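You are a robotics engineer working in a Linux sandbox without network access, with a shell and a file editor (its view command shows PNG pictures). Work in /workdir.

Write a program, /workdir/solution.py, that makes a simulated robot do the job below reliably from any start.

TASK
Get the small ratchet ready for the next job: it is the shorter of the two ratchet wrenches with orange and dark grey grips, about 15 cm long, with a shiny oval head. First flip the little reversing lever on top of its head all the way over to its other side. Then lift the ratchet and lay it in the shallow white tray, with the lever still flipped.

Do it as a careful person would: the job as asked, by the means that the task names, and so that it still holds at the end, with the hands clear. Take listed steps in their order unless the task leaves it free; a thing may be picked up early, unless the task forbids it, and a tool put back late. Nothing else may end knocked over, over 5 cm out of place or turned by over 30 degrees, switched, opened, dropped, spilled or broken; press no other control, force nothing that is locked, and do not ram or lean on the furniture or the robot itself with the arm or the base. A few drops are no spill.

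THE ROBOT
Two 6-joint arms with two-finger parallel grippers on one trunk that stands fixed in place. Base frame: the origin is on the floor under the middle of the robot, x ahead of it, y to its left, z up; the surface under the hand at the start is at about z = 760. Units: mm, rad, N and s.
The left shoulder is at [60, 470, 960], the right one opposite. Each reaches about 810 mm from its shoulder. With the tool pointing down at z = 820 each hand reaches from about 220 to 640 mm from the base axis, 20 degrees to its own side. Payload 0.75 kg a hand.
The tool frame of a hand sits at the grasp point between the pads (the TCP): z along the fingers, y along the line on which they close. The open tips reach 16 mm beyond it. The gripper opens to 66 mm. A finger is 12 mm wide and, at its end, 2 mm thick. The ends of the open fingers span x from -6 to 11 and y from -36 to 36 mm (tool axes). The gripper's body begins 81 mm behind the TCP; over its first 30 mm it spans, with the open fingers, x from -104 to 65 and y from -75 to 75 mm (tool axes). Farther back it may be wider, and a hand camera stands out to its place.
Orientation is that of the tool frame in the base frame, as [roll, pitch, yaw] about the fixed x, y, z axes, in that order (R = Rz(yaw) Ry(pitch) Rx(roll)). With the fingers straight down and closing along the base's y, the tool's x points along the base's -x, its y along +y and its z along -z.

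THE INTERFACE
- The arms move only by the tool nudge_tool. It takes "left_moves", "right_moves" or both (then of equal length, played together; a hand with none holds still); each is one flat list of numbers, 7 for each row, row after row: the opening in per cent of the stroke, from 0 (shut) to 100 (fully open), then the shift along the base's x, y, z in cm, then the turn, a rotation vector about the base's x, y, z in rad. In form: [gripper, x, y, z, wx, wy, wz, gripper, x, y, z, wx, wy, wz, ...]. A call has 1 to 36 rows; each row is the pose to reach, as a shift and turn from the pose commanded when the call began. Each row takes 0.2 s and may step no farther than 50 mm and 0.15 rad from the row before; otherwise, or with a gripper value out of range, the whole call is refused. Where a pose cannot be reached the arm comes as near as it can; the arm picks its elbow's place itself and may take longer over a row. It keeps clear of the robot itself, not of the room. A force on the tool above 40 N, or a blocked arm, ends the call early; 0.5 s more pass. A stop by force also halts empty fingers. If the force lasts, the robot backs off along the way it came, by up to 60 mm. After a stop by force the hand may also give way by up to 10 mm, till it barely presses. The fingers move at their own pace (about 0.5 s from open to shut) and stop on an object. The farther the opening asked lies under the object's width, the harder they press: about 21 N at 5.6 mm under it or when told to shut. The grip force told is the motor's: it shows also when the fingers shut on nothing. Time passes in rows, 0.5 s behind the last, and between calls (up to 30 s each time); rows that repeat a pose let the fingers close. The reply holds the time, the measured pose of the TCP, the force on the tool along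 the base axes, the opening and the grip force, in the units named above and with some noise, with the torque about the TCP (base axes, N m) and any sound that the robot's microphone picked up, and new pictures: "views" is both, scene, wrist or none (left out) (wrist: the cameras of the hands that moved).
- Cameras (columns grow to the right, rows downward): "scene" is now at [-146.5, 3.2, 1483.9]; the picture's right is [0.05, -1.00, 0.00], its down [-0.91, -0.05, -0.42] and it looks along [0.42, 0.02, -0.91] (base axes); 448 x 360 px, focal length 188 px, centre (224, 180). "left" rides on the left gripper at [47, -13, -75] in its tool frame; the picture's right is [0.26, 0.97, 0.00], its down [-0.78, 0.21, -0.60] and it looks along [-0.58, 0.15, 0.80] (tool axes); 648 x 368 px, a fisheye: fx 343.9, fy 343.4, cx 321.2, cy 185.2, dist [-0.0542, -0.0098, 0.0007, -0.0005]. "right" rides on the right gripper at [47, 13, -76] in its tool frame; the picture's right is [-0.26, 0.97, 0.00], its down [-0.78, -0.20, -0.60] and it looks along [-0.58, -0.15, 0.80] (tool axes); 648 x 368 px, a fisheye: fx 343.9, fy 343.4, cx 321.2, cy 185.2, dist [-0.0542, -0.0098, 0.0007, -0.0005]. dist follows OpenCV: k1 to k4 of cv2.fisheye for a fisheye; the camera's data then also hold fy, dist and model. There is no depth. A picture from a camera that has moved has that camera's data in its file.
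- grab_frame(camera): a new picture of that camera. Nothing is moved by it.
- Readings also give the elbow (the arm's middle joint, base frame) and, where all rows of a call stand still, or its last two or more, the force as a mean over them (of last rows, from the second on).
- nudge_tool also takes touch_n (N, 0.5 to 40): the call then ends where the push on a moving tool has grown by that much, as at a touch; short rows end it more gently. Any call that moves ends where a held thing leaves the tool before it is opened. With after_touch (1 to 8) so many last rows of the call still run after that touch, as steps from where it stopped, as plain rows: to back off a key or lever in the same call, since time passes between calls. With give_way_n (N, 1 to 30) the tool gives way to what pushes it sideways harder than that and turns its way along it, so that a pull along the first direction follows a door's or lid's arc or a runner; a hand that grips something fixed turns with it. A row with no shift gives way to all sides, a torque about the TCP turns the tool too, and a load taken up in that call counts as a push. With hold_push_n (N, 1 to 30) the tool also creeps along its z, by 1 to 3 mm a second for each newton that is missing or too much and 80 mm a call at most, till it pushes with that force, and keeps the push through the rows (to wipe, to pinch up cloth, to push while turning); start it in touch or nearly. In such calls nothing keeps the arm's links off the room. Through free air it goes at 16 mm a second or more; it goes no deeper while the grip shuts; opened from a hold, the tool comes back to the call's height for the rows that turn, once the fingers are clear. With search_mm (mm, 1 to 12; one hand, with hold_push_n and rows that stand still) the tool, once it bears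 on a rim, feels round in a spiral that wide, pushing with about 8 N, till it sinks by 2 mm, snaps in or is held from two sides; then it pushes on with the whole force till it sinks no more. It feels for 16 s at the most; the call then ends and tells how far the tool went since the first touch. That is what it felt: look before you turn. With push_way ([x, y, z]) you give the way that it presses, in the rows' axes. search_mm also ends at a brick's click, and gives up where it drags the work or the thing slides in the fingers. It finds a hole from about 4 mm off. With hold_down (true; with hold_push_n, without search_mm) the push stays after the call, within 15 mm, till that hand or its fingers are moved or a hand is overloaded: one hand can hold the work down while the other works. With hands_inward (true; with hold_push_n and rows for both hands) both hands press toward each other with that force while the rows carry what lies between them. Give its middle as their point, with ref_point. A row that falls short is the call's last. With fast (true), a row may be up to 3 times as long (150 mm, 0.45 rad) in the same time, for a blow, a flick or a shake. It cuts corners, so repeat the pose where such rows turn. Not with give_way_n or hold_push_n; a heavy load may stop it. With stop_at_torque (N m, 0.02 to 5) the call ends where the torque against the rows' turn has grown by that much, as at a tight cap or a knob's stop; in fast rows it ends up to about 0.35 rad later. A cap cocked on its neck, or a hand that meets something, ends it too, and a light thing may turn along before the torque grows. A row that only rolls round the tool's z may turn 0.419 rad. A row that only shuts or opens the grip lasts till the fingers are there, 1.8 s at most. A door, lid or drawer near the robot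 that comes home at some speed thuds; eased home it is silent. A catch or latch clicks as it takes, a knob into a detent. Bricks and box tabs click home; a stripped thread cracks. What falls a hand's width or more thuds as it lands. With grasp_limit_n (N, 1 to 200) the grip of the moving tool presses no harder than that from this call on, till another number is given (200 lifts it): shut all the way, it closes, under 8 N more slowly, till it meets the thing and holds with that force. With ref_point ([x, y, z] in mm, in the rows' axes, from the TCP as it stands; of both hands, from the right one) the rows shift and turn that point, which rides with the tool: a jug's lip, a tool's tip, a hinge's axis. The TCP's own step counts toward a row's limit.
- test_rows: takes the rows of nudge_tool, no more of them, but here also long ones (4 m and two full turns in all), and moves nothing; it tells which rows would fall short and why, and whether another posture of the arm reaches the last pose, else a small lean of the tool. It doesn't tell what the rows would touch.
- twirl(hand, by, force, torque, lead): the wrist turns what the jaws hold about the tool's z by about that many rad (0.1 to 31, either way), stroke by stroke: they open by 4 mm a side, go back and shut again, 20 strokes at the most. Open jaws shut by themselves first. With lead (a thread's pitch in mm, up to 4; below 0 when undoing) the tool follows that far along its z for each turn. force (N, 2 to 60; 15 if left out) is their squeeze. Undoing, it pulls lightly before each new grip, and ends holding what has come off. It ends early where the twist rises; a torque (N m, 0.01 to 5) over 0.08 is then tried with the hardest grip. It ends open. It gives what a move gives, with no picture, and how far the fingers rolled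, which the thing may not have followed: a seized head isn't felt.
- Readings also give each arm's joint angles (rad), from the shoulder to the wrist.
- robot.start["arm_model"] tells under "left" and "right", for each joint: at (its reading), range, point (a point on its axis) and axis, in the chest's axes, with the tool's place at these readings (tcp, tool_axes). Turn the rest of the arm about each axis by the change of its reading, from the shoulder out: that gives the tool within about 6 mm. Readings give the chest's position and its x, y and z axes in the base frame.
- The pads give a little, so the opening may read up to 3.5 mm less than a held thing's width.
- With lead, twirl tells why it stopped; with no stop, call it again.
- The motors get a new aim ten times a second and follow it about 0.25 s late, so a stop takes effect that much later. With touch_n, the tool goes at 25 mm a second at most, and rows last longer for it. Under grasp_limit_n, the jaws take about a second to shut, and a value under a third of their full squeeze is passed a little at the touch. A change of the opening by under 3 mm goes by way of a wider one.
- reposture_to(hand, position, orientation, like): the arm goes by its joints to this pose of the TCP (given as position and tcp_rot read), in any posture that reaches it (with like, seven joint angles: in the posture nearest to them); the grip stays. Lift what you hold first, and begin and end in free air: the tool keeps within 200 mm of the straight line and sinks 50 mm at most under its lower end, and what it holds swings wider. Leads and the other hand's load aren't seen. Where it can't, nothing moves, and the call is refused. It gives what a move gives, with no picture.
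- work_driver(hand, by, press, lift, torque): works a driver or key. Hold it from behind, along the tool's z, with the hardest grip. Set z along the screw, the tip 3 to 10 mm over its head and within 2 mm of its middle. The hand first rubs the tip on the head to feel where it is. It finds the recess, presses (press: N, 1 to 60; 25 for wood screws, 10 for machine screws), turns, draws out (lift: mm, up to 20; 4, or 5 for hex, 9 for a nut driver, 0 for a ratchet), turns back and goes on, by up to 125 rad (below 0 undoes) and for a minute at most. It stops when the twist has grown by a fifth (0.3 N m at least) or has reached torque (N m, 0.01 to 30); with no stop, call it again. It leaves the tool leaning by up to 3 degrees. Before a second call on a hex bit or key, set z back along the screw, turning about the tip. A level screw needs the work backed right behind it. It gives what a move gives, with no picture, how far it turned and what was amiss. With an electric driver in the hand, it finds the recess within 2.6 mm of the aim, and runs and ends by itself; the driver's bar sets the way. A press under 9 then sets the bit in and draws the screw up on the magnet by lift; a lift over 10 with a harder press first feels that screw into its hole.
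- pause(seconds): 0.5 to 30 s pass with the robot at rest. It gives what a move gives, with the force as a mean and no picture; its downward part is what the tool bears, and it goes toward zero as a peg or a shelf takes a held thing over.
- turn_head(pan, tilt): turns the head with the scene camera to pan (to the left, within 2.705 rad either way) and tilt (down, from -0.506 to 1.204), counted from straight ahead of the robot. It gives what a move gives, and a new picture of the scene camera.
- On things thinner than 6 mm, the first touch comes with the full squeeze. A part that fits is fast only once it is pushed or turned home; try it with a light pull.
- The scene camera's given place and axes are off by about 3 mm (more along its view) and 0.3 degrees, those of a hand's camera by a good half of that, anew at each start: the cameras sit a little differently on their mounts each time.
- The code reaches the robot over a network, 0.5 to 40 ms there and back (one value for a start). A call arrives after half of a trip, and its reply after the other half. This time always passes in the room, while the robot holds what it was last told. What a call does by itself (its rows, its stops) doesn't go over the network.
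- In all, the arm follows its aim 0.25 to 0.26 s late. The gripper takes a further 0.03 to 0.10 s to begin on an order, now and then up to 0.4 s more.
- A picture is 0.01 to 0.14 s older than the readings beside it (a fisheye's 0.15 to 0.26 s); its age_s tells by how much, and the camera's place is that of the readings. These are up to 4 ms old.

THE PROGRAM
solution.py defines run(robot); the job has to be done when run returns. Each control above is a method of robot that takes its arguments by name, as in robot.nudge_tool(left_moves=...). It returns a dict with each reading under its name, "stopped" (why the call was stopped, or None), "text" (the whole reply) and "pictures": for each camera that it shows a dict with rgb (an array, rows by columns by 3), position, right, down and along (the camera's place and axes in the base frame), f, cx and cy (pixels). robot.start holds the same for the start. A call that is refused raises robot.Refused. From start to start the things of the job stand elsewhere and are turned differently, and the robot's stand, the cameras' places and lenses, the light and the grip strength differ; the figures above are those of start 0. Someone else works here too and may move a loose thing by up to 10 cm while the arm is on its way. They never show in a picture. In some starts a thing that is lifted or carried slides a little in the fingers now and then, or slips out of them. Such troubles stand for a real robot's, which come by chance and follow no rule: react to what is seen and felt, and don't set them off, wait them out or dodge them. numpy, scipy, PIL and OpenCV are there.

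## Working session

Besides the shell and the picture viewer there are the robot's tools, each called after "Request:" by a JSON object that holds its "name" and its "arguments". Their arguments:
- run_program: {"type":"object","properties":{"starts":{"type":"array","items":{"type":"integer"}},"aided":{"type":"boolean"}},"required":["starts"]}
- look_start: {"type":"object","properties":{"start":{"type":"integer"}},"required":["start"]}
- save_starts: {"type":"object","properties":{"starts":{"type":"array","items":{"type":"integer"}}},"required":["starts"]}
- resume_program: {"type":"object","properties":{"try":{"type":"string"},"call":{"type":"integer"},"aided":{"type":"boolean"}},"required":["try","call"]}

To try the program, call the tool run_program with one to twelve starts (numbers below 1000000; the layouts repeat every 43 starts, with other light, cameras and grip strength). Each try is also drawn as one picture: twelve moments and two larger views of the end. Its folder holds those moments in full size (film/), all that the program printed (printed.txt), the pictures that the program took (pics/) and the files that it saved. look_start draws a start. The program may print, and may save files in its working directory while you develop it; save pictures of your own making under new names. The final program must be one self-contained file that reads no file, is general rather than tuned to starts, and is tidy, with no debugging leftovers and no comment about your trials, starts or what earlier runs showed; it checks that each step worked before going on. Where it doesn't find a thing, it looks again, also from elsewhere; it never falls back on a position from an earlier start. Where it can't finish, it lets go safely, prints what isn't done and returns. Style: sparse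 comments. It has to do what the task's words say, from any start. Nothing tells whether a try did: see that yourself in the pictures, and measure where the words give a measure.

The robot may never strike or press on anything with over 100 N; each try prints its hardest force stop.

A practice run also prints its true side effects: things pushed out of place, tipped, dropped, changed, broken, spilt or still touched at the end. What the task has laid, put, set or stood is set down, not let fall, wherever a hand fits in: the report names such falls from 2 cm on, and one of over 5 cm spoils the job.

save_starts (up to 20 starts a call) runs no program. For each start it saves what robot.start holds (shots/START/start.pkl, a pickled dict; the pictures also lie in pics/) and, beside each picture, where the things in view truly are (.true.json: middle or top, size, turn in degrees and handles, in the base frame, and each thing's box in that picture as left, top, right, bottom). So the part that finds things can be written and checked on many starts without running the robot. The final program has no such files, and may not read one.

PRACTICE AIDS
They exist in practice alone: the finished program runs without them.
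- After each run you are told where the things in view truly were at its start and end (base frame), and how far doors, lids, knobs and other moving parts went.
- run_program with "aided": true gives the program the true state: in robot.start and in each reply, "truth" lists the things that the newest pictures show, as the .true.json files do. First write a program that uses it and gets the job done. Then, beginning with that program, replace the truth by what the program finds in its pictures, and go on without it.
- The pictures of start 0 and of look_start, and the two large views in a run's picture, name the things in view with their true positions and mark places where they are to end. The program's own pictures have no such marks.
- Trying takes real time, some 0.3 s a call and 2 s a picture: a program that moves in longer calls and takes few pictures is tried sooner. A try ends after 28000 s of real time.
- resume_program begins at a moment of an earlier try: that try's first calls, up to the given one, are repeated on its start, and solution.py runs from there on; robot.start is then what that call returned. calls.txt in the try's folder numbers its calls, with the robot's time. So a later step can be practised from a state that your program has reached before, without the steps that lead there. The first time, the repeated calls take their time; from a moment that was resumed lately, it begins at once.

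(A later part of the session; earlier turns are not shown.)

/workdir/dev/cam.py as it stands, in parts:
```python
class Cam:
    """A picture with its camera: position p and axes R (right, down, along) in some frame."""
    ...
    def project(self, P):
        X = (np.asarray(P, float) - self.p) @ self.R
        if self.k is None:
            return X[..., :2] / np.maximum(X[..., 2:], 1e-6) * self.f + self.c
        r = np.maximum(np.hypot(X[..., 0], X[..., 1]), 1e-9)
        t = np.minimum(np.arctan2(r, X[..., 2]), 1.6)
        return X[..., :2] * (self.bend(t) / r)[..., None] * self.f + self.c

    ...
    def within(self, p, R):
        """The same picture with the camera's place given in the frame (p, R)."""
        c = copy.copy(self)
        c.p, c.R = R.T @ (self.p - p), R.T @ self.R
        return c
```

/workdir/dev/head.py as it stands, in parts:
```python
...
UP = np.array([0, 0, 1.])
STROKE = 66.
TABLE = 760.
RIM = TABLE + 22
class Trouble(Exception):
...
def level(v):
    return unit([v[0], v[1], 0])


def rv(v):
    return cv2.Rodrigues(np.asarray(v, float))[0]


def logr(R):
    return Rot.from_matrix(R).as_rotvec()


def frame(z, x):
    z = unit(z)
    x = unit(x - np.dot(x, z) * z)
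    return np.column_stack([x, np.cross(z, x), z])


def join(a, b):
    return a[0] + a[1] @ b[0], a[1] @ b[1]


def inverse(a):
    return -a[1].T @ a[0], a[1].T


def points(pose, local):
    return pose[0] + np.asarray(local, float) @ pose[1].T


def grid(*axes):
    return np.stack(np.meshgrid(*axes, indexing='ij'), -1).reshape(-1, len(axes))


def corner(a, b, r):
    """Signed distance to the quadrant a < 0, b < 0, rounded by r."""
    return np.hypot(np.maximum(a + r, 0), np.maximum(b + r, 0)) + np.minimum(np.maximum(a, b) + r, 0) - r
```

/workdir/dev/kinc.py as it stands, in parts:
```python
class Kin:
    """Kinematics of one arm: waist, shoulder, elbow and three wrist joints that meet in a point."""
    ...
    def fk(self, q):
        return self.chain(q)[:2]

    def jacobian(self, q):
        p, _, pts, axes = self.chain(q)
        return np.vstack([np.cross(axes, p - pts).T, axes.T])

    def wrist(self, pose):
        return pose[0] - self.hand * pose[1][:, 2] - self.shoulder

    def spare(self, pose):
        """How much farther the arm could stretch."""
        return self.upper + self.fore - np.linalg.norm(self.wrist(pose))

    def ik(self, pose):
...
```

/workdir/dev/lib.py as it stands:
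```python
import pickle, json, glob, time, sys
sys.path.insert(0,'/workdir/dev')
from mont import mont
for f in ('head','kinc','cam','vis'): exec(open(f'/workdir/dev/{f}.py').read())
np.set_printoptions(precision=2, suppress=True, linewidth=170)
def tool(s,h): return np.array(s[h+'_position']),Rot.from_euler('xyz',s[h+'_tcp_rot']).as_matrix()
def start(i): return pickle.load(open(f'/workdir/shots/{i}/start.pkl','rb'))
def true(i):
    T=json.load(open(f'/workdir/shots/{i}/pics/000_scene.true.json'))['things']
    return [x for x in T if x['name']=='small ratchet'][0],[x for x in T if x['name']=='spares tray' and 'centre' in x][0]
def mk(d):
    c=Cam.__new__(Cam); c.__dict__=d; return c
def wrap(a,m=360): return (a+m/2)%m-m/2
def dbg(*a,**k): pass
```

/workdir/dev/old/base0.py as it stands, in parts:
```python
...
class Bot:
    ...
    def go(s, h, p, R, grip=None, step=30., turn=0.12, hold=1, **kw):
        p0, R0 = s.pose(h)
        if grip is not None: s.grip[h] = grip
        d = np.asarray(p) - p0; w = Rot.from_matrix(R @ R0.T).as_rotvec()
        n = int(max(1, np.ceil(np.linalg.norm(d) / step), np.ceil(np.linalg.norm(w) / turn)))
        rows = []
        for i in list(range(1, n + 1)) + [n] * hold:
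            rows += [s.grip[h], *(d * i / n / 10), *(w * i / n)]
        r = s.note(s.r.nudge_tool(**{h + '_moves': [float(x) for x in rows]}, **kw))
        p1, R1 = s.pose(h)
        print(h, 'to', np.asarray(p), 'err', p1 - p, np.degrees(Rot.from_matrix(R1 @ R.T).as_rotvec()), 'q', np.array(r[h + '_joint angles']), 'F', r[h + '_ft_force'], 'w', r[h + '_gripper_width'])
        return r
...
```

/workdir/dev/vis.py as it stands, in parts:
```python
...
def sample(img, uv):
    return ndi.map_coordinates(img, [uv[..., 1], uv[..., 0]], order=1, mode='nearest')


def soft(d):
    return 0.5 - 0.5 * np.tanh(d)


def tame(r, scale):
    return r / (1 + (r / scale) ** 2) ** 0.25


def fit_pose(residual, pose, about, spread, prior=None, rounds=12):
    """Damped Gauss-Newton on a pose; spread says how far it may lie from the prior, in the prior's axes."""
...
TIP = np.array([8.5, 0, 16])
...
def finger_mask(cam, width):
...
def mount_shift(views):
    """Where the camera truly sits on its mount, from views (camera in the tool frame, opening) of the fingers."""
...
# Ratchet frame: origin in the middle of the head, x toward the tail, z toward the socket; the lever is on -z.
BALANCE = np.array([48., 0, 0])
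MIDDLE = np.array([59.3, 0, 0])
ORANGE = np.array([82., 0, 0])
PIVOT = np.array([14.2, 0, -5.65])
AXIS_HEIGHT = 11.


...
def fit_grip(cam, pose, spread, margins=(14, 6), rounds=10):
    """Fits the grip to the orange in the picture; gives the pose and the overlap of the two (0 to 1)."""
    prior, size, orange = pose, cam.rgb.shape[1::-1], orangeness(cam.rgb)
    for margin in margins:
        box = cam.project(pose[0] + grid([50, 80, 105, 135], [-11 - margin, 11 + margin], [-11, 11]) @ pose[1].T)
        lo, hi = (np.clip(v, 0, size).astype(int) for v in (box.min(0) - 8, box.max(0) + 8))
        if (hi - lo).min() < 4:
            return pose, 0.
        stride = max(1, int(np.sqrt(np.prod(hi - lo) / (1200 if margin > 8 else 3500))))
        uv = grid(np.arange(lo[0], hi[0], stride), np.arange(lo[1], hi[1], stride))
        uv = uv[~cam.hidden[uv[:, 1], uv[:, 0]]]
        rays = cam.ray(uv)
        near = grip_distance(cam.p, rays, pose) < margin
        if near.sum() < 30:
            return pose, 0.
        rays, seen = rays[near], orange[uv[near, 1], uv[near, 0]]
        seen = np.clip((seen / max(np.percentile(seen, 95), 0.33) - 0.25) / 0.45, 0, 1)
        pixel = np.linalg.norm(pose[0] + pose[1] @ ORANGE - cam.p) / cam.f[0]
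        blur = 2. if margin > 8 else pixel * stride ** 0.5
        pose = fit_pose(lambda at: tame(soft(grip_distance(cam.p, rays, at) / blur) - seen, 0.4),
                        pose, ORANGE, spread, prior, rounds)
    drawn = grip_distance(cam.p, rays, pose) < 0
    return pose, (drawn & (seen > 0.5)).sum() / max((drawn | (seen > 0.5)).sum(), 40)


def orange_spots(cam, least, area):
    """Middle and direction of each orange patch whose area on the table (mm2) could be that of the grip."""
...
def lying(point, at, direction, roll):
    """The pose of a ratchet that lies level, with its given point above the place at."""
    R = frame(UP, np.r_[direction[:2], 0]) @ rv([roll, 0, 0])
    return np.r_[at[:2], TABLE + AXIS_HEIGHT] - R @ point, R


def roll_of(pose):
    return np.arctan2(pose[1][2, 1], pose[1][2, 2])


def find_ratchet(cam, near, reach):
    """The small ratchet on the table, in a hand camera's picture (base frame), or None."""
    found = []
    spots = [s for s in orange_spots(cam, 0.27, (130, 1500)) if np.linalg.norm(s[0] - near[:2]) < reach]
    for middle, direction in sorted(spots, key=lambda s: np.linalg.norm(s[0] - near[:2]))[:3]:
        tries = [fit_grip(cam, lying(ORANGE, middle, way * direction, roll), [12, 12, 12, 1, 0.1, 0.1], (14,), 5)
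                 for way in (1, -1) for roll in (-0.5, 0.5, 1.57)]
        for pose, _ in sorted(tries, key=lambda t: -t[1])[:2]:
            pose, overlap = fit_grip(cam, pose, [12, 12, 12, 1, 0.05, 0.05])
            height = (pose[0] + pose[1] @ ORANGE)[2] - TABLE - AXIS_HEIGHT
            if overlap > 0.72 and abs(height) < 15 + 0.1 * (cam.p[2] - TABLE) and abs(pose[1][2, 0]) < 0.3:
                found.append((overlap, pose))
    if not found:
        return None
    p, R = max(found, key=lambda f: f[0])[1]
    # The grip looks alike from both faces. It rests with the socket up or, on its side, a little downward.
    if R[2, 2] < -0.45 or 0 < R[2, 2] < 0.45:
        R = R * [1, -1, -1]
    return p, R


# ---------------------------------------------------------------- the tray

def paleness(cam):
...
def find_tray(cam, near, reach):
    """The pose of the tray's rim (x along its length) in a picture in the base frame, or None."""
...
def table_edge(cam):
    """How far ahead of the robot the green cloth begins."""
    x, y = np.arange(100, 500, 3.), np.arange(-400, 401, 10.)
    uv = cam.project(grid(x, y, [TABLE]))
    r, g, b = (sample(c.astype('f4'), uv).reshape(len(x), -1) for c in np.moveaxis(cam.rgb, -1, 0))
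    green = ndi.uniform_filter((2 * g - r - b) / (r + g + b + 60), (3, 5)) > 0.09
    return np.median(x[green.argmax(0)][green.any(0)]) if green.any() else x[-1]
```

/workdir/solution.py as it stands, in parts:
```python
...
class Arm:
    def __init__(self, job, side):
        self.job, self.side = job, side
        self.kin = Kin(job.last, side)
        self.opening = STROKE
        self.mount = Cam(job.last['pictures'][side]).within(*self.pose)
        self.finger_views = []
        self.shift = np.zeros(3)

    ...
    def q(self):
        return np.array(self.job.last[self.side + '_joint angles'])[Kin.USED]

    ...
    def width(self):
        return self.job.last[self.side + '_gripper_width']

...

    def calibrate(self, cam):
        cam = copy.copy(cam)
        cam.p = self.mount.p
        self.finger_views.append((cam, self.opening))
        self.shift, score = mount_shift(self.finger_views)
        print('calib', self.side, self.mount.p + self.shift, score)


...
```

```bash
cd /workdir/dev; python3 - <<'E'
s=open('vis.py').read()
plate='''# ---------------------------------------------------------------- the plate on the head and its lever

def plate_marks(x, y, blur=0.5):
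    """Darkness of the ring round the release button, the two screw holes and the lever's hub."""
    return (soft((np.abs(np.hypot(x, y) - 5.73) - 0.67) / blur) + soft((np.hypot(x - 9.24, np.abs(y) - 6.79) - 1.29) / blur)
            + soft((np.hypot(x - PIVOT[0], y) - 2.98) / blur))


def plate_used(x, y):
    """The part of the plate that neither button nor lever hides from a camera beyond the head."""
    ring, hub = np.hypot(x, y), np.hypot(x - PIVOT[0], y)
    return (((ring > np.where(x < -1, 4.5, 5.7)) & (ring < 8.2)) | (np.hypot(x - 9.24, np.abs(y) - 6.79) < 2.5)
            | ((hub > 2.2) & (hub < 4.7) & (x < 13.5)))


def log_grey(cam):
    return np.log(cam.rgb.astype('f4').mean(2) + 15)


def search_plate(cam, pose, reach):
    """The best place, distance and turn for the plate's marks near the given pose."""
    mm = 0.4
    s = np.arange(-reach - 20, reach + 20, mm)
    P = points(pose, np.stack([*np.meshgrid(s + 4, s), np.full((len(s), len(s)), PIVOT[2])], -1))
    flat = sample(log_grey(cam), cam.project(P))
    flat = (flat - cv2.GaussianBlur(flat, (0, 0), 3 / mm)).astype('f4')
    u, v = np.meshgrid(np.arange(-40, 41) * mm, np.arange(-30, 31) * mm)
    best, sizes = (-1,), 4 if reach > 12 else 2
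    for size in 1.05 ** np.arange(-sizes, sizes + 1):
        for turn in np.arange(1 - sizes, sizes) * 0.08:
            x, y = (u * np.cos(turn) + v * np.sin(turn)) / size + 4, (v * np.cos(turn) - u * np.sin(turn)) / size
            used, marks = plate_used(x, y).astype('f4'), plate_marks(x, y, 0.6)
            marks = ((marks[used > 0].mean() - marks) * used).astype('f4')
            fit, mean, square = (cv2.matchTemplate(a, b, cv2.TM_CCORR) for a, b in ((flat, marks), (flat, used), (flat ** 2, used)))
            match = fit / np.linalg.norm(marks) / np.sqrt(np.maximum(square - mean ** 2 / used.sum(), 0) + 1)
            j, i = np.unravel_index(match.argmax(), match.shape)
            best = max(best, (match[j, i], size, turn, j, i))
    _, size, turn, j, i = best
    R = pose[1] @ rv([0, 0, turn])
    return cam.p + (P[j + 30, i + 40] - cam.p) / size - R @ [4, 0, PIVOT[2]], R


def find_plate(cam, pose, reach):
    """The ratchet's pose from the marks on its plate, and their correlation with the picture."""
    xy = grid(np.arange(-8.5, 15, 0.35), np.arange(-9.5, 9.51, 0.35))
    x, y = xy[plate_used(*xy.T)].T
    P = np.column_stack([x, y, np.full(len(x), PIVOT[2])])
    shade = np.linalg.qr(np.column_stack([x ** 0, x, y, x * x, x * y, y * y]))[0]
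    marks, grey = plate_marks(x, y), log_grey(cam)
    marks -= shade @ (shade.T @ marks)

    def seen(at):
        v = sample(grey, cam.project(points(at, P)))
        v -= shade @ (shade.T @ v)
        return -v * (np.linalg.norm(marks) / (np.linalg.norm(v) + 1e-6))

    pose = fit_pose(lambda at: tame(seen(at) - marks, 0.3), search_plate(cam, pose, reach), [9, 0, PIVOT[2]],
                    [20, 20, 20, 0.1, 0.1, 0.1])
    return pose, seen(pose) @ marks / (marks @ marks)


def lever_side(cam, pose):
    """Above 0 if the lever points to the ratchet's +y side, below 0 for the other; from the blade's edges."""
    grey, energy = log_grey(cam), []
    along, across = grid(np.arange(4, 7.1, 0.5), np.arange(-1.8, 1.81, 0.3)).T
    for side in (-1, 1):
        blade = np.column_stack([along, across, np.full(len(along), -4.5)]) @ rv([0, 0, side * THROW]).T
        profile = sample(grey, cam.project(points(pose, PIVOT + blade))).reshape(7, -1).mean(0)
        energy.append(np.abs(np.diff(profile)).sum())
    return np.log(energy[1] / energy[0])


'''
s=s.replace('# ---------------------------------------------------------------- the tray\n',plate+'# ---------------------------------------------------------------- the tray\n')
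s=s.replace('''BALANCE = np.array([48., 0, 0])
MIDDLE''','''SHANK = np.array([45., 0, 0])
MIDDLE''').replace("AXIS_HEIGHT = 11.\n","SPINE = np.linspace([-12.7, 0, 0], [131.3, 0, 0], 7)\nTHROW = np.radians(25)\nAXIS_HEIGHT = 11.\n")
s=s.replace("box = cam.project(pose[0] + grid([50, 80, 105, 135], [-11 - margin, 11 + margin], [-11, 11]) @ pose[1].T)","box = cam.project(points(pose, grid([50, 80, 105, 135], [-11 - margin, 11 + margin], [-11, 11])))")
s=s.replace("pose[0] + pose[1] @ ORANGE - cam.p","points(pose, ORANGE) - cam.p").replace("(pose[0] + pose[1] @ ORANGE)[2]","points(pose, ORANGE)[2]")
s=s.replace("            if overlap > 0.72 and abs","            dbg('  spot', middle, 'overlap %.2f height %.0f pitch %.2f' % (overlap, height, pose[1][2, 0]))\n            if overlap > 0.72 and abs")
open('vis.py','w').write(s.lstrip('\n').join(['\n\n','']))
E
cat > arm.py <<'E'


# ---------------------------------------------------------------- the arms

class Arm:
    def __init__(self, robot, side):
        self.robot, self.side = robot, side
        self.kin = Kin(robot.start, side)
        self.reading = robot.start
        self.opening = STROKE
        self.held = None
        self.mount = Cam(robot.start['pictures'][side]).within(*self.pose)
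        self.shift, self.finger_views = np.zeros(3), []

    @property
    def pose(self):
        r = self.reading
        return np.array(r[self.side + '_position']), Rot.from_euler('xyz', r[self.side + '_tcp_rot']).as_matrix()

    @property
    def q(self):
        return np.array(self.reading[self.side + '_joint angles'])[Kin.USED]

    @property
    def width(self):
        return self.reading[self.side + '_gripper_width']

    def distance(self, place):
        return np.linalg.norm(place[:2] - self.kin.shoulder[:2])

    def rows(self, steps, **options):
        """Plays (shift, turn) rows and tells whether they were stopped."""
        rows = [float(v) for d, w in steps for v in (self.opening / STROKE * 100, *(np.asarray(d) / 10), *w)]
        self.reading = self.robot.nudge_tool(**{self.side + '_moves': rows}, **options)
        self.check_hold()
        return bool(self.reading['stopped'])

    def check_hold(self):
        if self.held and self.width < 5:
            self.held = None
            raise Trouble('the ratchet has slipped out of the fingers')

    def by(self, shift, turn=(0, 0, 0), step=25., **options):
        shift, turn = np.asarray(shift, float), np.asarray(turn, float)
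        n = int(np.clip(np.ceil(max(np.linalg.norm(shift) / step, np.linalg.norm(turn) / 0.12)), 1, 35))
        return self.rows([(shift * min(i, n) / n, turn * min(i, n) / n) for i in range(1, n + 2)], **options)

    def go(self, pose, tries=2, within=2.5, step=15.):
        """A short straight move; a second try takes up what the soft joints left."""
        for _ in range(tries):
            p, R = self.pose
            shift, turn = pose[0] - p, logr(pose[1] @ R.T)
            if np.linalg.norm(shift) < within and np.linalg.norm(turn) < 0.03:
                return
            if self.by(shift, turn, step):
                raise Trouble('the %s hand met something' % self.side)

    def travel(self, pose):
        """A long straight move; the hand turns as its joints would, so that none runs into a stop."""
        q0, q1, p0 = self.q, self.kin.ik(pose), self.pose[0]

        def path(n):
            return [(p0 + t * (pose[0] - p0), self.kin.fk(q0 + t * (q1 - q0))[1]) for t in np.linspace(0, 1, n + 1)]

        rough = path(12)
        turning = max(np.linalg.norm(logr(a[1] @ b[1].T)) for a, b in zip(rough, rough[1:]))
        way = path(int(max(np.linalg.norm(pose[0] - p0) / 30, 12 * turning / 0.125)) + 1)
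        for i in range(0, len(way) - 1, 22):
            (p, R), *part = way[i:i + 23]
            if self.rows([(at - p, logr(axes @ R.T)) for at, axes in part + part[-1:]]):
                raise Trouble('the %s hand met something' % self.side)

    def creep(self, point, target):
        """Brings a point of the tool to a near target by waist and wrist alone; the other joints stick too much."""
        free = [0, 3, 4, 5]
        for _ in range(4):
            error, q = target - points(self.pose, point), self.q
            if np.linalg.norm(error) < 0.5:
                return
            J = self.kin.jacobian(q)[:, free]
            J[:3] += np.cross(J[3:].T, self.pose[1] @ point).T
            step = np.zeros(6)
            step[free] = np.linalg.lstsq(J * np.repeat([1, 15], 3)[:, None], np.r_[error, 0, 0, 0], rcond=None)[0]
            (p0, R0), (p1, R1) = self.kin.fk(q), self.kin.fk(q + step)
            if self.by(p1 - p0, logr(R1 @ R0.T), 5):
                raise Trouble('the %s hand met something' % self.side)

    def touch_down(self, gap):
        """Lowers the hand till it touches what should lie this far below."""
        floor = self.pose[0][2] - gap
        for _ in range(3):
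            before = self.pose[0][2]
            touched = self.by(-UP * (max(before - floor, 0) + 25), step=5, touch_n=8)
            dbg('touch', touched, 'left %.1f' % (self.pose[0][2] - floor), self.reading[self.side + '_ft_force'])
            if touched and (self.pose[0][2] < floor + 5 or self.pose[0][2] > before - 2):
                return
        raise Trouble('the %s hand found no support' % self.side)

    def rise(self, height):
        p, R = self.pose
        if p[2] < height - 5:
            self.go((np.r_[p[:2], height], R), within=10)

    def grip(self, opening):
        self.opening = float(opening)
        self.rows([(np.zeros(3), np.zeros(3))] * 2)

    def aim(self, place, R, offset, roll=None):
        """The pose with axes near R that has the place at this offset in the tool frame.

        It leans outward as far as the reach asks, and stays on the same side of the wrist's stop as the given roll.
        """
        outward = np.cross(level(place - self.kin.shoulder), UP)
        for lean in np.arange(0, 0.6, 0.02):
            axes = rv(outward * lean) @ R
            pose = place - axes @ offset, axes
            if self.kin.spare(pose) > 24:
                break
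        q = self.kin.ik(pose)[5]
        near = q if roll is None else roll + (q - roll + np.pi) % (2 * np.pi) - np.pi
        return pose[0], axes @ rv([0, 0, self.kin.way * (np.clip(near, self.kin.lo[5] + 0.1, self.kin.hi[5] - 0.1) - q)])

    def park(self):
        self.rise(TABLE + 110)
        self.travel((np.array([330, 0.72 * self.kin.shoulder[1], 1020]), frame(-UP, np.array([-1., 0, 0]))))

    def look(self):
        """A new picture, with the camera placed in the base frame as this arm reads it."""
        cam = Cam(self.robot.grab_frame(camera=self.side)['pictures'][self.side])
        cam.p, cam.R = self.mount.p + self.shift, self.mount.R
        cam.hidden = finger_mask(cam, self.width)
        cam.p, cam.R = join(self.pose, (cam.p, cam.R))
        keep('look', self, cam)
        return cam

    def calibrate(self, opening):
        """Refines the camera's place on the hand from one more picture of the fingers."""
        self.grip(opening)
        cam = self.look()
        cam.p, cam.R = self.mount.p, self.mount.R
        self.finger_views.append((cam, opening))
        self.shift = mount_shift(self.finger_views)
        dbg('calibrate', self.side, opening, self.mount.p + self.shift)
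E
cat > job.py <<'E'


# ---------------------------------------------------------------- the job

BITE = np.array([0, 0, 5.])
TIP_HEIGHT = 2.
TIP_ARM = 5.


def grasp_pose(arm, ratchet, offset=BITE, roll=None):
    return arm.aim(points(ratchet, SHANK), frame(-UP, ratchet[1][:, 0]), offset, roll)


def finger_point(side, opening):
    """The corner of the fingertip that pushes a lever standing on this side, in the tool frame."""
    return TIP - [0, side * opening / 2, 0]


def finger_pose(ratchet, side, opening, x, y, height):
    """The tool pose that has that corner at x, y from the lever's pivot and this high over the plate."""
    R = frame([0.09, 0, 1], np.array([-1., 0, 0]))
    return join(ratchet, (PIVOT + [x, side * y, -height] - R @ finger_point(side, opening), R))


def lowest(pose):
    return points(pose, [*grid([-104, 75], [-80, 80], [-70, -140]), [0, 0, -260]])[:, 2].min()


class Job:
    def __init__(self, robot):
        self.robot = robot
        self.arms = [Arm(robot, side) for side in ('left', 'right')]
        self.tray = self.edge = self.first_side = None
        self.flipped = self.laid = False

    def other(self, arm):
        return self.arms[arm is self.arms[0]]

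    def nearest(self, place):
        return min(self.arms, key=lambda arm: arm.distance(place))

    def survey(self, attempt):
        """Finds the tray with the head's camera, and the orange spots that may be the ratchet."""
        for pan in np.roll([0, 0.3, -0.3], -attempt):
            cam = Cam(self.robot.turn_head(pan=float(pan), tilt=1.1)['pictures']['scene'])
            keep('scene', None, cam)
            self.tray, self.edge = find_tray(cam, np.array([430, 0]), 420), table_edge(cam)
            spots = [np.r_[s[0], TABLE + AXIS_HEIGHT] for least in (0.28, 0.2) for s in sorted(
                orange_spots(cam, least, (90, 2000)), key=lambda s: np.hypot(*s[0]))]
            spots = [s for s in spots if s[0] > self.edge - 10 and self.nearest(s).distance(s) < 720 and abs(s[1]) < 450]
            dbg('survey', self.tray and self.tray[0], self.edge, *spots)
            if self.tray and spots:
                return spots
        raise Trouble('the tray or the ratchet is not in sight')

    def placer(self):
        return self.nearest(self.tray[0])

    def overlook(self, arm, place):
        """Looks down at a place from high above and gives the ratchet's pose there, or None."""
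        arm.opening = STROKE
        arm.rise(TABLE + 110)
        arm.travel(arm.aim(place, frame(-UP, level(arm.kin.shoulder - place)), np.array([-60, 0, 200])))
        return find_ratchet(arm.look(), place, 130)

    def find(self, attempt):
        """Gives an arm that has the ratchet in view, and the ratchet's pose."""
        tried = []
        for spot in self.survey(attempt):
            if len(tried) < 4 and all(np.linalg.norm(spot - t) > 45 for t in tried):
                tried.append(spot)
                arm = self.placer() if self.placer().distance(spot) < 590 else self.nearest(spot)
                ratchet = self.overlook(arm, spot)
                if ratchet:
                    return arm, ratchet
                arm.park()
        raise Trouble('the ratchet is not in sight')

    def pick(self, arm, ratchet):
        """Takes the ratchet by its shank, with the grip on the camera's side, and lifts it."""
        for _ in range(4):
            roll = arm.kin.ik(grasp_pose(arm, ratchet))[5]
            arm.travel(grasp_pose(arm, ratchet, BITE + [-65, 0, 60], roll))
            expected, ratchet = ratchet, find_ratchet(arm.look(), points(ratchet, ORANGE), 130)
            if not ratchet:
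                raise Trouble('the ratchet is not where it was seen')
            truth('mid', arm, ratchet)
            if np.abs(points(ratchet, SPINE) - points(expected, SPINE)).max() < 30:
                break
        arm.opening, roll = 40., arm.q[5]
        arm.go(grasp_pose(arm, ratchet, BITE + [-20, 0, 30], roll))
        ratchet, overlap = fit_grip(arm.look(), ratchet, [5, 5, 4, 0.05, 0.02, 0.03])
        truth('near %.2f' % overlap, arm, ratchet)
        if overlap < 0.75:
            raise Trouble('the ratchet is not where it was seen')
        p, R = grasp_pose(arm, ratchet, roll=roll)
        arm.go((p + 14 * UP, R))
        for _ in range(3):
            arm.touch_down(arm.pose[0][2] - p[2])
            miss = (p - arm.pose[0]) * [1, 1, 0]
            dbg('miss', miss @ R)
            if (np.abs(miss @ R[:, :2]) < [4.5, 7]).all():
                break
            arm.go((arm.pose[0] + miss + 10 * UP, R), within=3)
        arm.grip(0)
        dbg('width', arm.width)
        if not 7 < arm.width < 14:
            raise Trouble('the fingers missed the shank')
        held = join(inverse(arm.pose), ratchet)
        R = frame(held[1][:, 2], held[1][:, 0] * [1, 0, 1])
        arm.held = points(held, SHANK) * [1, 0, 1] - R @ SHANK, R
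        arm.rise(TABLE + 75)
        self.check_grasp(arm)

    def check_grasp(self, arm):
        """Measures how the ratchet sits in the fingers."""
        ratchet, overlap = fit_grip(arm.look(), join(arm.pose, arm.held), [6, 1, 4, 0.15, 0.1, 0.02])
        truth('held %.2f' % overlap, arm, ratchet)
        if overlap > 0.7:
            arm.held = join(inverse(arm.pose), ratchet)

    def carrying(self, arm, place, heading, point=MIDDLE):
        """The tool pose that has the ratchet level, with a point of it at the place and its tail along the heading."""
        R = frame(-UP, heading) @ frame(UP, arm.held[1][:, 0]).T
        R = rv(np.cross(R @ arm.held[1][:, 0], heading)) @ R
        return place - R @ points(arm.held, point), R

    def tray_pose(self, arm, tray, heading=None):
        """The tool pose for laying the ratchet down in the tray, in the way round that is easier for the arm."""
        place = tray[0] - UP * (RIM - TABLE - 3 - AXIS_HEIGHT)
        ways = [way * level(tray[1][:, 0]) for way in (1, -1)]
        if heading is not None:
            ways = [max(ways, key=heading.dot)]
        poses = [self.carrying(arm, place, way) for way in ways]
        return max(poses, key=lambda pose: min(arm.kin.spare(pose), 30) - 30 * max(abs(arm.kin.ik(pose)[5]) - 1.8, 0))

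    def relay_pose(self, giver, taker):
        """Where to put the ratchet down, clear of tray and edge, so that the other arm reaches it."""
        options = []
        for x, y, yaw in grid(np.arange(self.edge + 40, 500, 18), np.arange(-126, 127, 18), np.arange(12) * np.pi / 6):
            place, heading = np.array([x, y, TABLE + AXIS_HEIGHT]), np.array([np.cos(yaw), np.sin(yaw), 0])
            if giver.distance(place) > 650 or taker.distance(place) > 630:
                continue
            spine = place + (SPINE - SHANK)[:, :1] * heading
            room = min(corner(*(np.abs(points(inverse(self.tray), spine)[:, :2]) - [95, 55]).T, 10).min() - 10,
                       spine[:, 0].min() - self.edge)
            pose = self.carrying(giver, place, heading, SHANK)
            if room > 20 and giver.kin.ease(pose) > 0.16:
                roll = abs(taker.kin.ik((place, frame(-UP, heading)))[5])
                cost = (max(60 - room, 0) + 0.7 * max(taker.distance(place) - 560, 0) + max(40 - giver.kin.spare(pose), 0)
                        + 40 * max(roll - 2.3, 0) + 2 * abs(giver.kin.ik(pose)[5] - giver.q[5]))
                options.append((cost, room, pose))
        if not options:
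            raise Trouble('there is no free place that both arms reach')
        dbg('relay cost %.0f room %.0f' % min(options, key=lambda o: o[0])[:2])
        return min(options, key=lambda o: o[0])[2]

    def put_down(self, arm, pose):
        """Lowers the ratchet from above the pose till it rests, and lets go."""
        arm.touch_down(arm.pose[0][2] - pose[0][2])
        ratchet, arm.held = join(arm.pose, arm.held), None
        truth('down', arm, ratchet, True)
        arm.grip(32)
        arm.rise(TABLE + 75)
        return ratchet

    def fetch(self, arm, ratchet):
        """Gets the ratchet into the hand that reaches the tray, if need be by way of the table."""
        for _ in range(3):
            self.pick(arm, ratchet)
            if arm.kin.spare(self.tray_pose(arm, self.tray)) > 12:
                return arm
            taker = self.placer()
            pose = self.relay_pose(arm, taker)
            arm.travel((pose[0] + 65 * UP, pose[1]))
            arm.go((pose[0] + 40 * UP, pose[1]), within=5)
            place = points(self.put_down(arm, pose), ORANGE)
            arm.park()
            arm, ratchet = taker, self.overlook(taker, np.r_[place[:2], TABLE + AXIS_HEIGHT])
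            if not ratchet:
                raise Trouble('the ratchet is not where it was put')
        raise Trouble('the tray is out of reach')

    def stages(self, holder):
        """Poses of the ratchet in the air in which the free hand gets at the lever, the easiest first."""
        flipper, options = self.other(holder), []
        way = np.sign(flipper.kin.shoulder[1])
        place = np.array([np.clip(self.edge + 120, 340, 400), 0, TABLE + 150])
        for azimuth, slope, spin in grid([-0.35, 0, 0.35], np.arange(0, 1.1, 0.22), np.arange(24) * np.pi / 12):
            normal = np.array([np.sin(azimuth) * np.cos(slope), way * np.cos(azimuth) * np.cos(slope), np.sin(slope)])
            R = frame(-normal, UP) @ rv([0, 0, spin])
            ratchet = place - R @ SHANK, R
            poses = [(holder, join(ratchet, inverse(holder.held)))]
            poses += [(flipper, finger_pose(ratchet, 0, 0, -25, 0, height)) for height in (0, 130)]
            ease = min(min(arm.kin.ease(pose), (lowest(pose) - RIM - 20) / 50) for arm, pose in poses)
            waist = abs(np.cross(UP, flipper.kin.wrist(poses[1][1])) @ normal) / 500
            options.append((min(ease, waist), ratchet))
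        options.sort(key=lambda o: -o[0])
        dbg('stage ease %.2f' % options[0][0], options[0][1][1][:, 0], options[0][1][1][:, 2])
        return [ratchet for ease, ratchet in options if ease > 0.1]

    def flip(self, holder):
        flipper, opening = self.other(holder), 40.
        stages = self.stages(holder)
        if not stages:
            raise Trouble('the lever cannot be turned toward the free hand')
        ratchet = stages[0]
        holder.rise(TABLE + 130)
        holder.travel(join(ratchet, inverse(holder.held)))
        holder.go(join(ratchet, inverse(holder.held)), within=6)
        ratchet = join(holder.pose, holder.held)
        flipper.opening = STROKE
        flipper.travel(finger_pose(ratchet, 0, 0, -25, 0, 140))
        flipper.go(finger_pose(ratchet, 0, 0, -25, 0, 70), within=6)
        if not flipper.finger_views:
            for width in (STROKE, 25, 50):
                flipper.calibrate(width)
        flipper.grip(opening)
        sides = []

        def see(reach):
            nonlocal ratchet
            cam = flipper.look()
            found, match = find_plate(cam, ratchet, reach)
            sides.append(lever_side(cam, found))
            plate('plate %.2f side %.2f' % (match, sides[-1]), flipper, found)
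            if match < 0.55:
                raise Trouble('the lever is not in sight')
            ratchet = found

        see(40)
        for x, height in ((-10, 45), (0, 25), (3, 14)):
            flipper.go(finger_pose(ratchet, 0, 0, x, 0, height), step=10)
            see(15)
        if self.first_side is None:
            self.first_side = np.sign(np.mean(sides[-3:]))
            self.first_side = -1  # dev
        side = self.first_side
        tip = finger_point(side, opening)
        flipper.go(finger_pose(ratchet, side, opening, TIP_ARM, 9, 12), step=10)
        see(8)
        for height in TIP_HEIGHT - np.array([0, 1.2, 2]):
            goal = PIVOT + [TIP_ARM, side * 9, -height]
            for _ in range(4):
                flipper.creep(tip, points(ratchet, goal))
                see(6)
                miss = points(inverse(ratchet), points(flipper.pose, tip)) - goal
                if (np.abs(miss) < [1.2, 3, 0.9]).all():
                    break
            for y in (0, -1, -2.2):
                flipper.grip(opening - 2 * (9 + side * miss[1] - y))
                see(6)  # dev
            flipper.grip(opening)
            see(6)
            if sides[-1] * side < 0:
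                self.flipped = True
                break
        self.flipped = True  # dev
        flipper.go(finger_pose(ratchet, 0, 0, 0, 0, 25), 1, step=10)
        see(10)  # dev
        flipper.go(finger_pose(ratchet, 0, 0, -25, 0, 140), 1, step=25)
        flipper.park()

    def lay(self, arm):
        tray, heading = self.tray, None
        for back, height in ((65, 85), (0, 45)):
            p, R = self.tray_pose(arm, tray, heading)
            heading = R[:, 0]
            arm.travel(arm.aim(p, R, np.array([-back, 0, height])))
            cam = arm.look()
            tray = find_tray(cam, tray[0], 130 if back else 25)
            if not tray:
                raise Trouble('the tray is not where it was seen')
            tray_truth(arm, tray)
        p, R = self.tray_pose(arm, tray, heading)
        arm.go((p + 30 * UP, R))
        self.put_down(arm, (p, R))
        arm.opening = STROKE
        arm.travel(arm.aim(p, R, np.array([-80, 0, 130])))
        cam = arm.look()
        tray, ratchet = find_tray(cam, tray[0], 60), find_ratchet(cam, p, 130)
        if tray and ratchet:
            dbg('in tray', points(inverse(tray), points(ratchet, SPINE[::6])), np.degrees(roll_of(ratchet)))
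        arm.park()

    def do(self):
        for arm in self.arms:
            arm.park()
        holder = self.fetch(*self.find(0))
        self.flip(holder)
        self.lay(holder)


def run(robot):
    Job(robot).do()
E
cat > dev.py <<'E'


import pickle, time, traceback
np.set_printoptions(precision=1, suppress=True, linewidth=170)
LOG = []
SPY = None
def dbg(*a): print('[%d]' % SPY.n, *a)
class Spy:
    def __init__(s, robot):
        s.r = robot; s.start = robot.start; s.Refused = robot.Refused; s.truth = robot.start.get('truth', []); s.n = 0; s.last = robot.start
    def __getattr__(s, name):
        def call(**kw):
            r = getattr(s.r, name)(**kw); s.n += 1
            if 'truth' in r and r.get('pictures'): s.truth = r['truth']
            if 'left_position' in r: s.last = r
            if r['stopped'] and 'touch_n' not in kw: dbg('   STOP', r['stopped'])
            for l in r['text'].split('\n'):
                if any(w in l.lower() for w in ('out of reach', 'heard', 'short')): dbg('   >', l[:200])
            return r
        return call
    def thing(s, name):
        for x in s.truth:
            if x['name'] == name: return x
        return {}
def keep(kind, arm, cam):
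    LOG.append(dict(kind=kind, n=SPY.n, cam=dict(cam.__dict__), truth=SPY.truth, side=arm and arm.side, tool=arm and arm.pose, width=arm and arm.width, held=arm and arm.held, opening=arm and arm.opening))
def truth(tag, arm, ratchet, blind=False):
    local = join(inverse(arm.pose), ratchet)
    if not blind: LOG[-1].update(tag=tag, pose=ratchet)
    dbg(tag, arm.side, 'shank in tool', points(local, SHANK), 'X', local[1][:, 0] * 57.3, 'roll %.0f' % np.degrees(roll_of(ratchet)), 'at', points(ratchet, SHANK), 'true', SPY.thing('small ratchet').get('centre'), 'lever', SPY.thing('small ratchet reverse lever').get('now'))
def plate(tag, arm, ratchet):
    LOG[-1].update(tag=tag, pose=ratchet, now=SPY.thing('small ratchet reverse lever').get('now'))
    t = join(inverse(ratchet), arm.pose)
    dbg(tag, 'corner', (points(t, TIP + [0, arm.opening / 2, 0]) - PIVOT) * [1, 1, -1], 'tilt', t[1][:2, 2] * 57.3, 'w', arm.width, 'lever', LOG[-1]['now'], 'at', points(ratchet, PIVOT))
def tray_truth(arm, tray):
    LOG[-1].update(tag='tray', pose=tray)
    dbg('tray', tray[0], 'yaw %.1f' % np.degrees(np.arctan2(tray[1][1, 0], tray[1][0, 0])), 'tilt', tray[1][:2, 2] * 57.3, 'true', SPY.thing('spares tray').get('centre'))
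real_run = run
def run(robot):
    global SPY
    SPY = Spy(robot)
    try: real_run(SPY)
    except Exception: print(traceback.format_exc()[-1500:])
    finally:
        for e in LOG:
            e['cam']['rgb'] = cv2.imencode('.png', e['cam']['rgb'])[1]; e['cam']['hidden'] = np.packbits(e['cam']['hidden'])
        pickle.dump(LOG, open('log.pkl', 'wb')); print('end t', SPY.last['t'], 'calls', SPY.n, 'pictures', len(LOG))
E
cat > build.sh <<'E'
cd /workdir/dev; cat head.py kinc.py cam.py vis.py arm.py job.py dev.py > ../solution.py; python3 -c "import ast;ast.parse(open('/workdir/solution.py').read())"
E
sh build.sh
cat > t7.py <<'E'
exec(open('lib.py').read())
for f in ('arm','job'): exec(open(f+'.py').read())
def dbg(*a): print('   ',*a,end='')
class Rb: pass
for i in list(range(43)):
    s=start(i); r,t=true(i); rb=Rb(); rb.start=s; job=Job(rb); cam=Cam(s['pictures']['scene']); job.edge=table_edge(cam)
    job.tray=(np.r_[t['centre'][:2],RIM],rv([0,0,np.radians(t['yaw'])])); a=np.radians(r['yaw'])
    rat=lying(MIDDLE,np.array(r['centre']),np.array([np.cos(a),np.sin(a)]),-.44); spot=points(rat,ORANGE)
    arm=job.placer() if job.placer().distance(spot)<590 else job.nearest(spot)
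    print(i,end=' '); t0=time.time()
    for k in range(3):
        g=grasp_pose(arm,rat); arm.held=join(inverse(g),rat)
        v=grasp_pose(arm,rat,BITE+[-65,0,60],arm.kin.ik(g)[5])
        print(arm.side,'lean %d/%d'%(np.degrees(np.arccos(-g[1][2,2])),np.degrees(np.arccos(-v[1][2,2]))),'ease %.2f'%arm.kin.ease(g),end=' ')
        tp=job.tray_pose(arm,job.tray)
        if arm.kin.spare(tp)>12: print('tray ease %.2f'%arm.kin.ease(tp),end=''); break
        pose=job.relay_pose(arm,job.placer()); rat=join(pose,arm.held); print('',points(rat,SHANK)[:2].round(),end=' '); arm=job.placer()
    job.stages(arm); print(' %.1fs'%(time.time()-t0))
E
python3 t7.py
```

```text
0 right lean 3/0 ease 0.16 tray ease 0.52    stage ease 0.62 [-1. -0.  0.] [ 0.   -0.98 -0.22] 0.1s
1 left lean 0/0 ease 0.38     relay cost 4 room 71 [311.  18.] right lean 0/0 ease 0.31 tray ease 0.36    stage ease 0.59 [-1. -0.  0.] [ 0.   -0.98 -0.22] 0.3s
2 right lean 0/0 ease 0.31 tray ease 0.57    stage ease 0.62 [-1. -0.  0.] [ 0.   -0.98 -0.22] 0.1s
3 left lean 0/0 ease 0.46     relay cost 7 room 58 [266.  36.] right lean 0/0 ease 0.32 tray ease 0.22    stage ease 0.62 [-1. -0.  0.] [ 0.   -0.98 -0.22] 0.3s
4 left lean 0/14 ease 0.17     relay cost 6 room 58 [302.  18.] right lean 0/0 ease 0.32 tray ease 0.58    stage ease 0.57 [-0.97  0.06 -0.25] [ 0.   -0.98 -0.22] 0.3s
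5 left lean 0/0 ease 0.42     relay cost 6 room 57 [347.  -0.] right lean 0/0 ease 0.30 tray ease 0.53    stage ease 0.59 [-1. -0.  0.] [ 0.   -0.98 -0.22] 0.3s
6 right lean 5/0 ease 0.15 tray ease 0.55    stage ease 0.61 [-1. -0.  0.] [ 0.   -0.98 -0.22] 0.1s
7 left lean 0/0 ease 0.49     relay cost 0 room 61 [353.   0.] right lean 0/0 ease 0.29 tray ease 0.50    stage ease 0.62 [-1. -0.  0.] [ 0.   -0.98 -0.22] 0.4s
8 right lean 0/0 ease 0.47 tray ease 0.55    stage ease 0.62 [-1. -0.  0.] [ 0.   -0.98 -0.22] 0.1s
9 left lean 0/0 ease 0.58     relay cost 3 room 65 [347.   0.] right lean 0/0 ease 0.30 tray ease 0.49    stage ease 0.59 [-1. -0.  0.] [ 0.   -0.98 -0.22] 0.3s
10 left lean 0/0 ease 0.40     relay cost 6 room 67 [365.   0.] right lean 0/5 ease 0.26 tray ease 0.59    stage ease 0.59 [-1. -0.  0.] [ 0.   -0.98 -0.22] 0.3s
11 left lean 0/0 ease 0.41 tray ease 0.28    stage ease 0.54 [ 0.93  0.28 -0.25] [-0.33  0.92 -0.22] 0.1s
12 right lean 0/0 ease 0.20 tray ease 0.54    stage ease 0.62 [-1. -0.  0.] [ 0.   -0.98 -0.22] 0.1s
13 left lean 0/0 ease 0.58     relay cost 0 room 62 [356.   0.] right lean 0/0 ease 0.28 tray ease 0.57    stage ease 0.62 [-1. -0.  0.] [ 0.   -0.98 -0.22] 0.4s
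14 left lean 0/0 ease 0.25     relay cost 3 room 69 [323.  18.] right lean 0/0 ease 0.29 tray ease 0.42    stage ease 0.62 [-1. -0.  0.] [ 0.   -0.98 -0.22] 0.4s
15 left lean 0/0 ease 0.50     relay cost 20 room 46 [308.  36.] right lean 0/0 ease 0.25 tray ease 0.27    stage ease 0.62 [-1. -0.  0.] [ 0.   -0.98 -0.22] 0.3s
16 left lean 0/0 ease 0.58     relay cost 3 room 69 [326.  18.] right lean 0/0 ease 0.28 tray ease 0.40    stage ease 0.62 [-1. -0.  0.] [ 0.   -0.98 -0.22] 0.4s
17 left lean 0/0 ease 0.58     relay cost 6 room 58 [296.  36.] right lean 0/0 ease 0.27 tray ease 0.27    stage ease 0.58 [-1. -0.  0.] [ 0.   -0.98 -0.22] 0.3s
18 left lean 0/0 ease 0.57     relay cost 2 room 69 [353.   0.] right lean 0/2 ease 0.29 tray ease 0.40    stage ease 0.58 [-1. -0.  0.] [ 0.   -0.98 -0.22] 0.3s
19 left lean 0/0 ease 0.56     relay cost 10 room 58 [347.  18.] right lean 0/0 ease 0.23 tray ease 0.41    stage ease 0.53 [-0.97  0.06 -0.25] [ 0.   -0.98 -0.22] 0.2s
20 left lean 0/0 ease 0.51     relay cost 6 room 58 [299.  36.] right lean 0/0 ease 0.26 tray ease 0.53    stage ease 0.58 [-1. -0.  0.] [ 0.   -0.98 -0.22] 0.3s
21 left lean 0/0 ease 0.47     relay cost 3 room 76 [362.   0.] right lean 0/0 ease 0.27 tray ease 0.26    stage ease 0.53 [-0.97  0.06 -0.25] [ 0.   -0.98 -0.22] 0.3s
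22 left lean 9/5 ease 0.15     relay cost 34 room 56 [386.  36.] right lean 5/5 ease 0.15 tray ease 0.60    stage ease 0.58 [-1. -0.  0.] [ 0.   -0.98 -0.22] 0.3s
23 right lean 0/0 ease 0.29 tray ease 0.49    stage ease 0.58 [-1. -0.  0.] [ 0.   -0.98 -0.22] 0.1s
24 left lean 0/12 ease 0.20     relay cost 6 room 58 [290.  36.] right lean 0/0 ease 0.28 tray ease 0.45    stage ease 0.59 [-1. -0.  0.] [ 0.   -0.98 -0.22] 0.3s
25 left lean 0/0 ease 0.27     relay cost 0 room 68 [359.   0.] right lean 0/0 ease 0.27 tray ease 0.49    stage ease 0.62 [-1. -0.  0.] [ 0.   -0.98 -0.22] 0.4s
26 left lean 0/0 ease 0.42     relay cost 16 room 53 [344.  18.] right lean 0/5 ease 0.24 tray ease 0.54    stage ease 0.59 [-1. -0.  0.] [ 0.   -0.98 -0.22] 0.3s
27 left lean 0/0 ease 0.52     relay cost 4 room 62 [356.   0.] right lean 0/0 ease 0.28 tray ease 0.32    stage ease 0.57 [-0.97  0.06 -0.25] [ 0.   -0.98 -0.22] 0.3s
28 left lean 0/0 ease 0.41     relay cost 24 room 40 [275.  36.] right lean 0/0 ease 0.30 tray ease 0.50    stage ease 0.59 [-1. -0.  0.] [ 0.   -0.98 -0.22] 0.3s
29 left lean 12/2 ease 0.16     relay cost 1 room 73 [389. -18.] right lean 0/0 ease 0.27 tray ease 0.44    stage ease 0.51 [-1. -0.  0.] [ 0.   -0.98 -0.22] 0.3s
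30 left lean 0/0 ease 0.49     relay cost 6 room 55 [368.   0.] right lean 0/0 ease 0.25 tray ease 0.62    stage ease 0.58 [-1. -0.  0.] [ 0.   -0.98 -0.22] 0.3s
31 left lean 0/0 ease 0.52     relay cost 14 room 54 [350.  18.] right lean 0/0 ease 0.23 tray ease 0.61    stage ease 0.53 [-0.97  0.06 -0.25] [ 0.   -0.98 -0.22] 0.2s
32 left lean 0/0 ease 0.48     relay cost 0 room 62 [365.   0.] right lean 0/0 ease 0.26 tray ease 0.53    stage ease 0.62 [-1. -0.  0.] [ 0.   -0.98 -0.22] 0.4s
33 left lean 2/4 ease 0.17     relay cost 0 room 62 [356.   0.] right lean 0/0 ease 0.28 tray ease 0.44    stage ease 0.62 [-1. -0.  0.] [ 0.   -0.98 -0.22] 0.4s
34 left lean 0/0 ease 0.37     relay cost 6 room 58 [302.  18.] right lean 0/0 ease 0.32 tray ease 0.53    stage ease 0.57 [-0.97  0.06 -0.25] [ 0.   -0.98 -0.22] 0.3s
35 left lean 0/0 ease 0.56 tray ease 0.18    stage ease 0.54 [ 0.93  0.28 -0.25] [-0.33  0.92 -0.22] 0.1s
36 left lean 0/4 ease 0.32     relay cost 6 room 58 [296.  36.] right lean 0/0 ease 0.27 tray ease 0.47    stage ease 0.58 [-1. -0.  0.] [ 0.   -0.98 -0.22] 0.3s
37 left lean 0/0 ease 0.32     relay cost 5 room 58 [368.   0.] right lean 0/4 ease 0.25 tray ease 0.56    stage ease 0.58 [-1. -0.  0.] [ 0.   -0.98 -0.22] 0.3s
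38 left lean 0/0 ease 0.33     relay cost 1 room 62 [362.  -0.] right lean 0/0 ease 0.27 tray ease 0.49    stage ease 0.62 [-1. -0.  0.] [ 0.   -0.98 -0.22] 0.4s
39 left lean 0/0 ease 0.55     relay cost 1 room 60 [347.   0.] right lean 0/2 ease 0.30 tray ease 0.47    stage ease 0.59 [-1. -0.  0.] [ 0.   -0.98 -0.22] 0.4s
40 left lean 0/0 ease 0.60     relay cost 6 room 58 [290.  36.] right lean 0/0 ease 0.28 tray ease 0.62    stage ease 0.59 [-1. -0.  0.] [ 0.   -0.98 -0.22] 0.4s
41 left lean 0/0 ease 0.49     relay cost 33 room 30 [326.   0.] right lean 0/0 ease 0.34 tray ease 0.30    stage ease 0.53 [-0.97  0.06 -0.25] [ 0.   -0.98 -0.22] 0.2s
42 right lean 0/0 ease 0.17 tray ease 0.56    stage ease 0.62 [-1. -0.  0.] [ 0.   -0.98 -0.22] 0.1s
```

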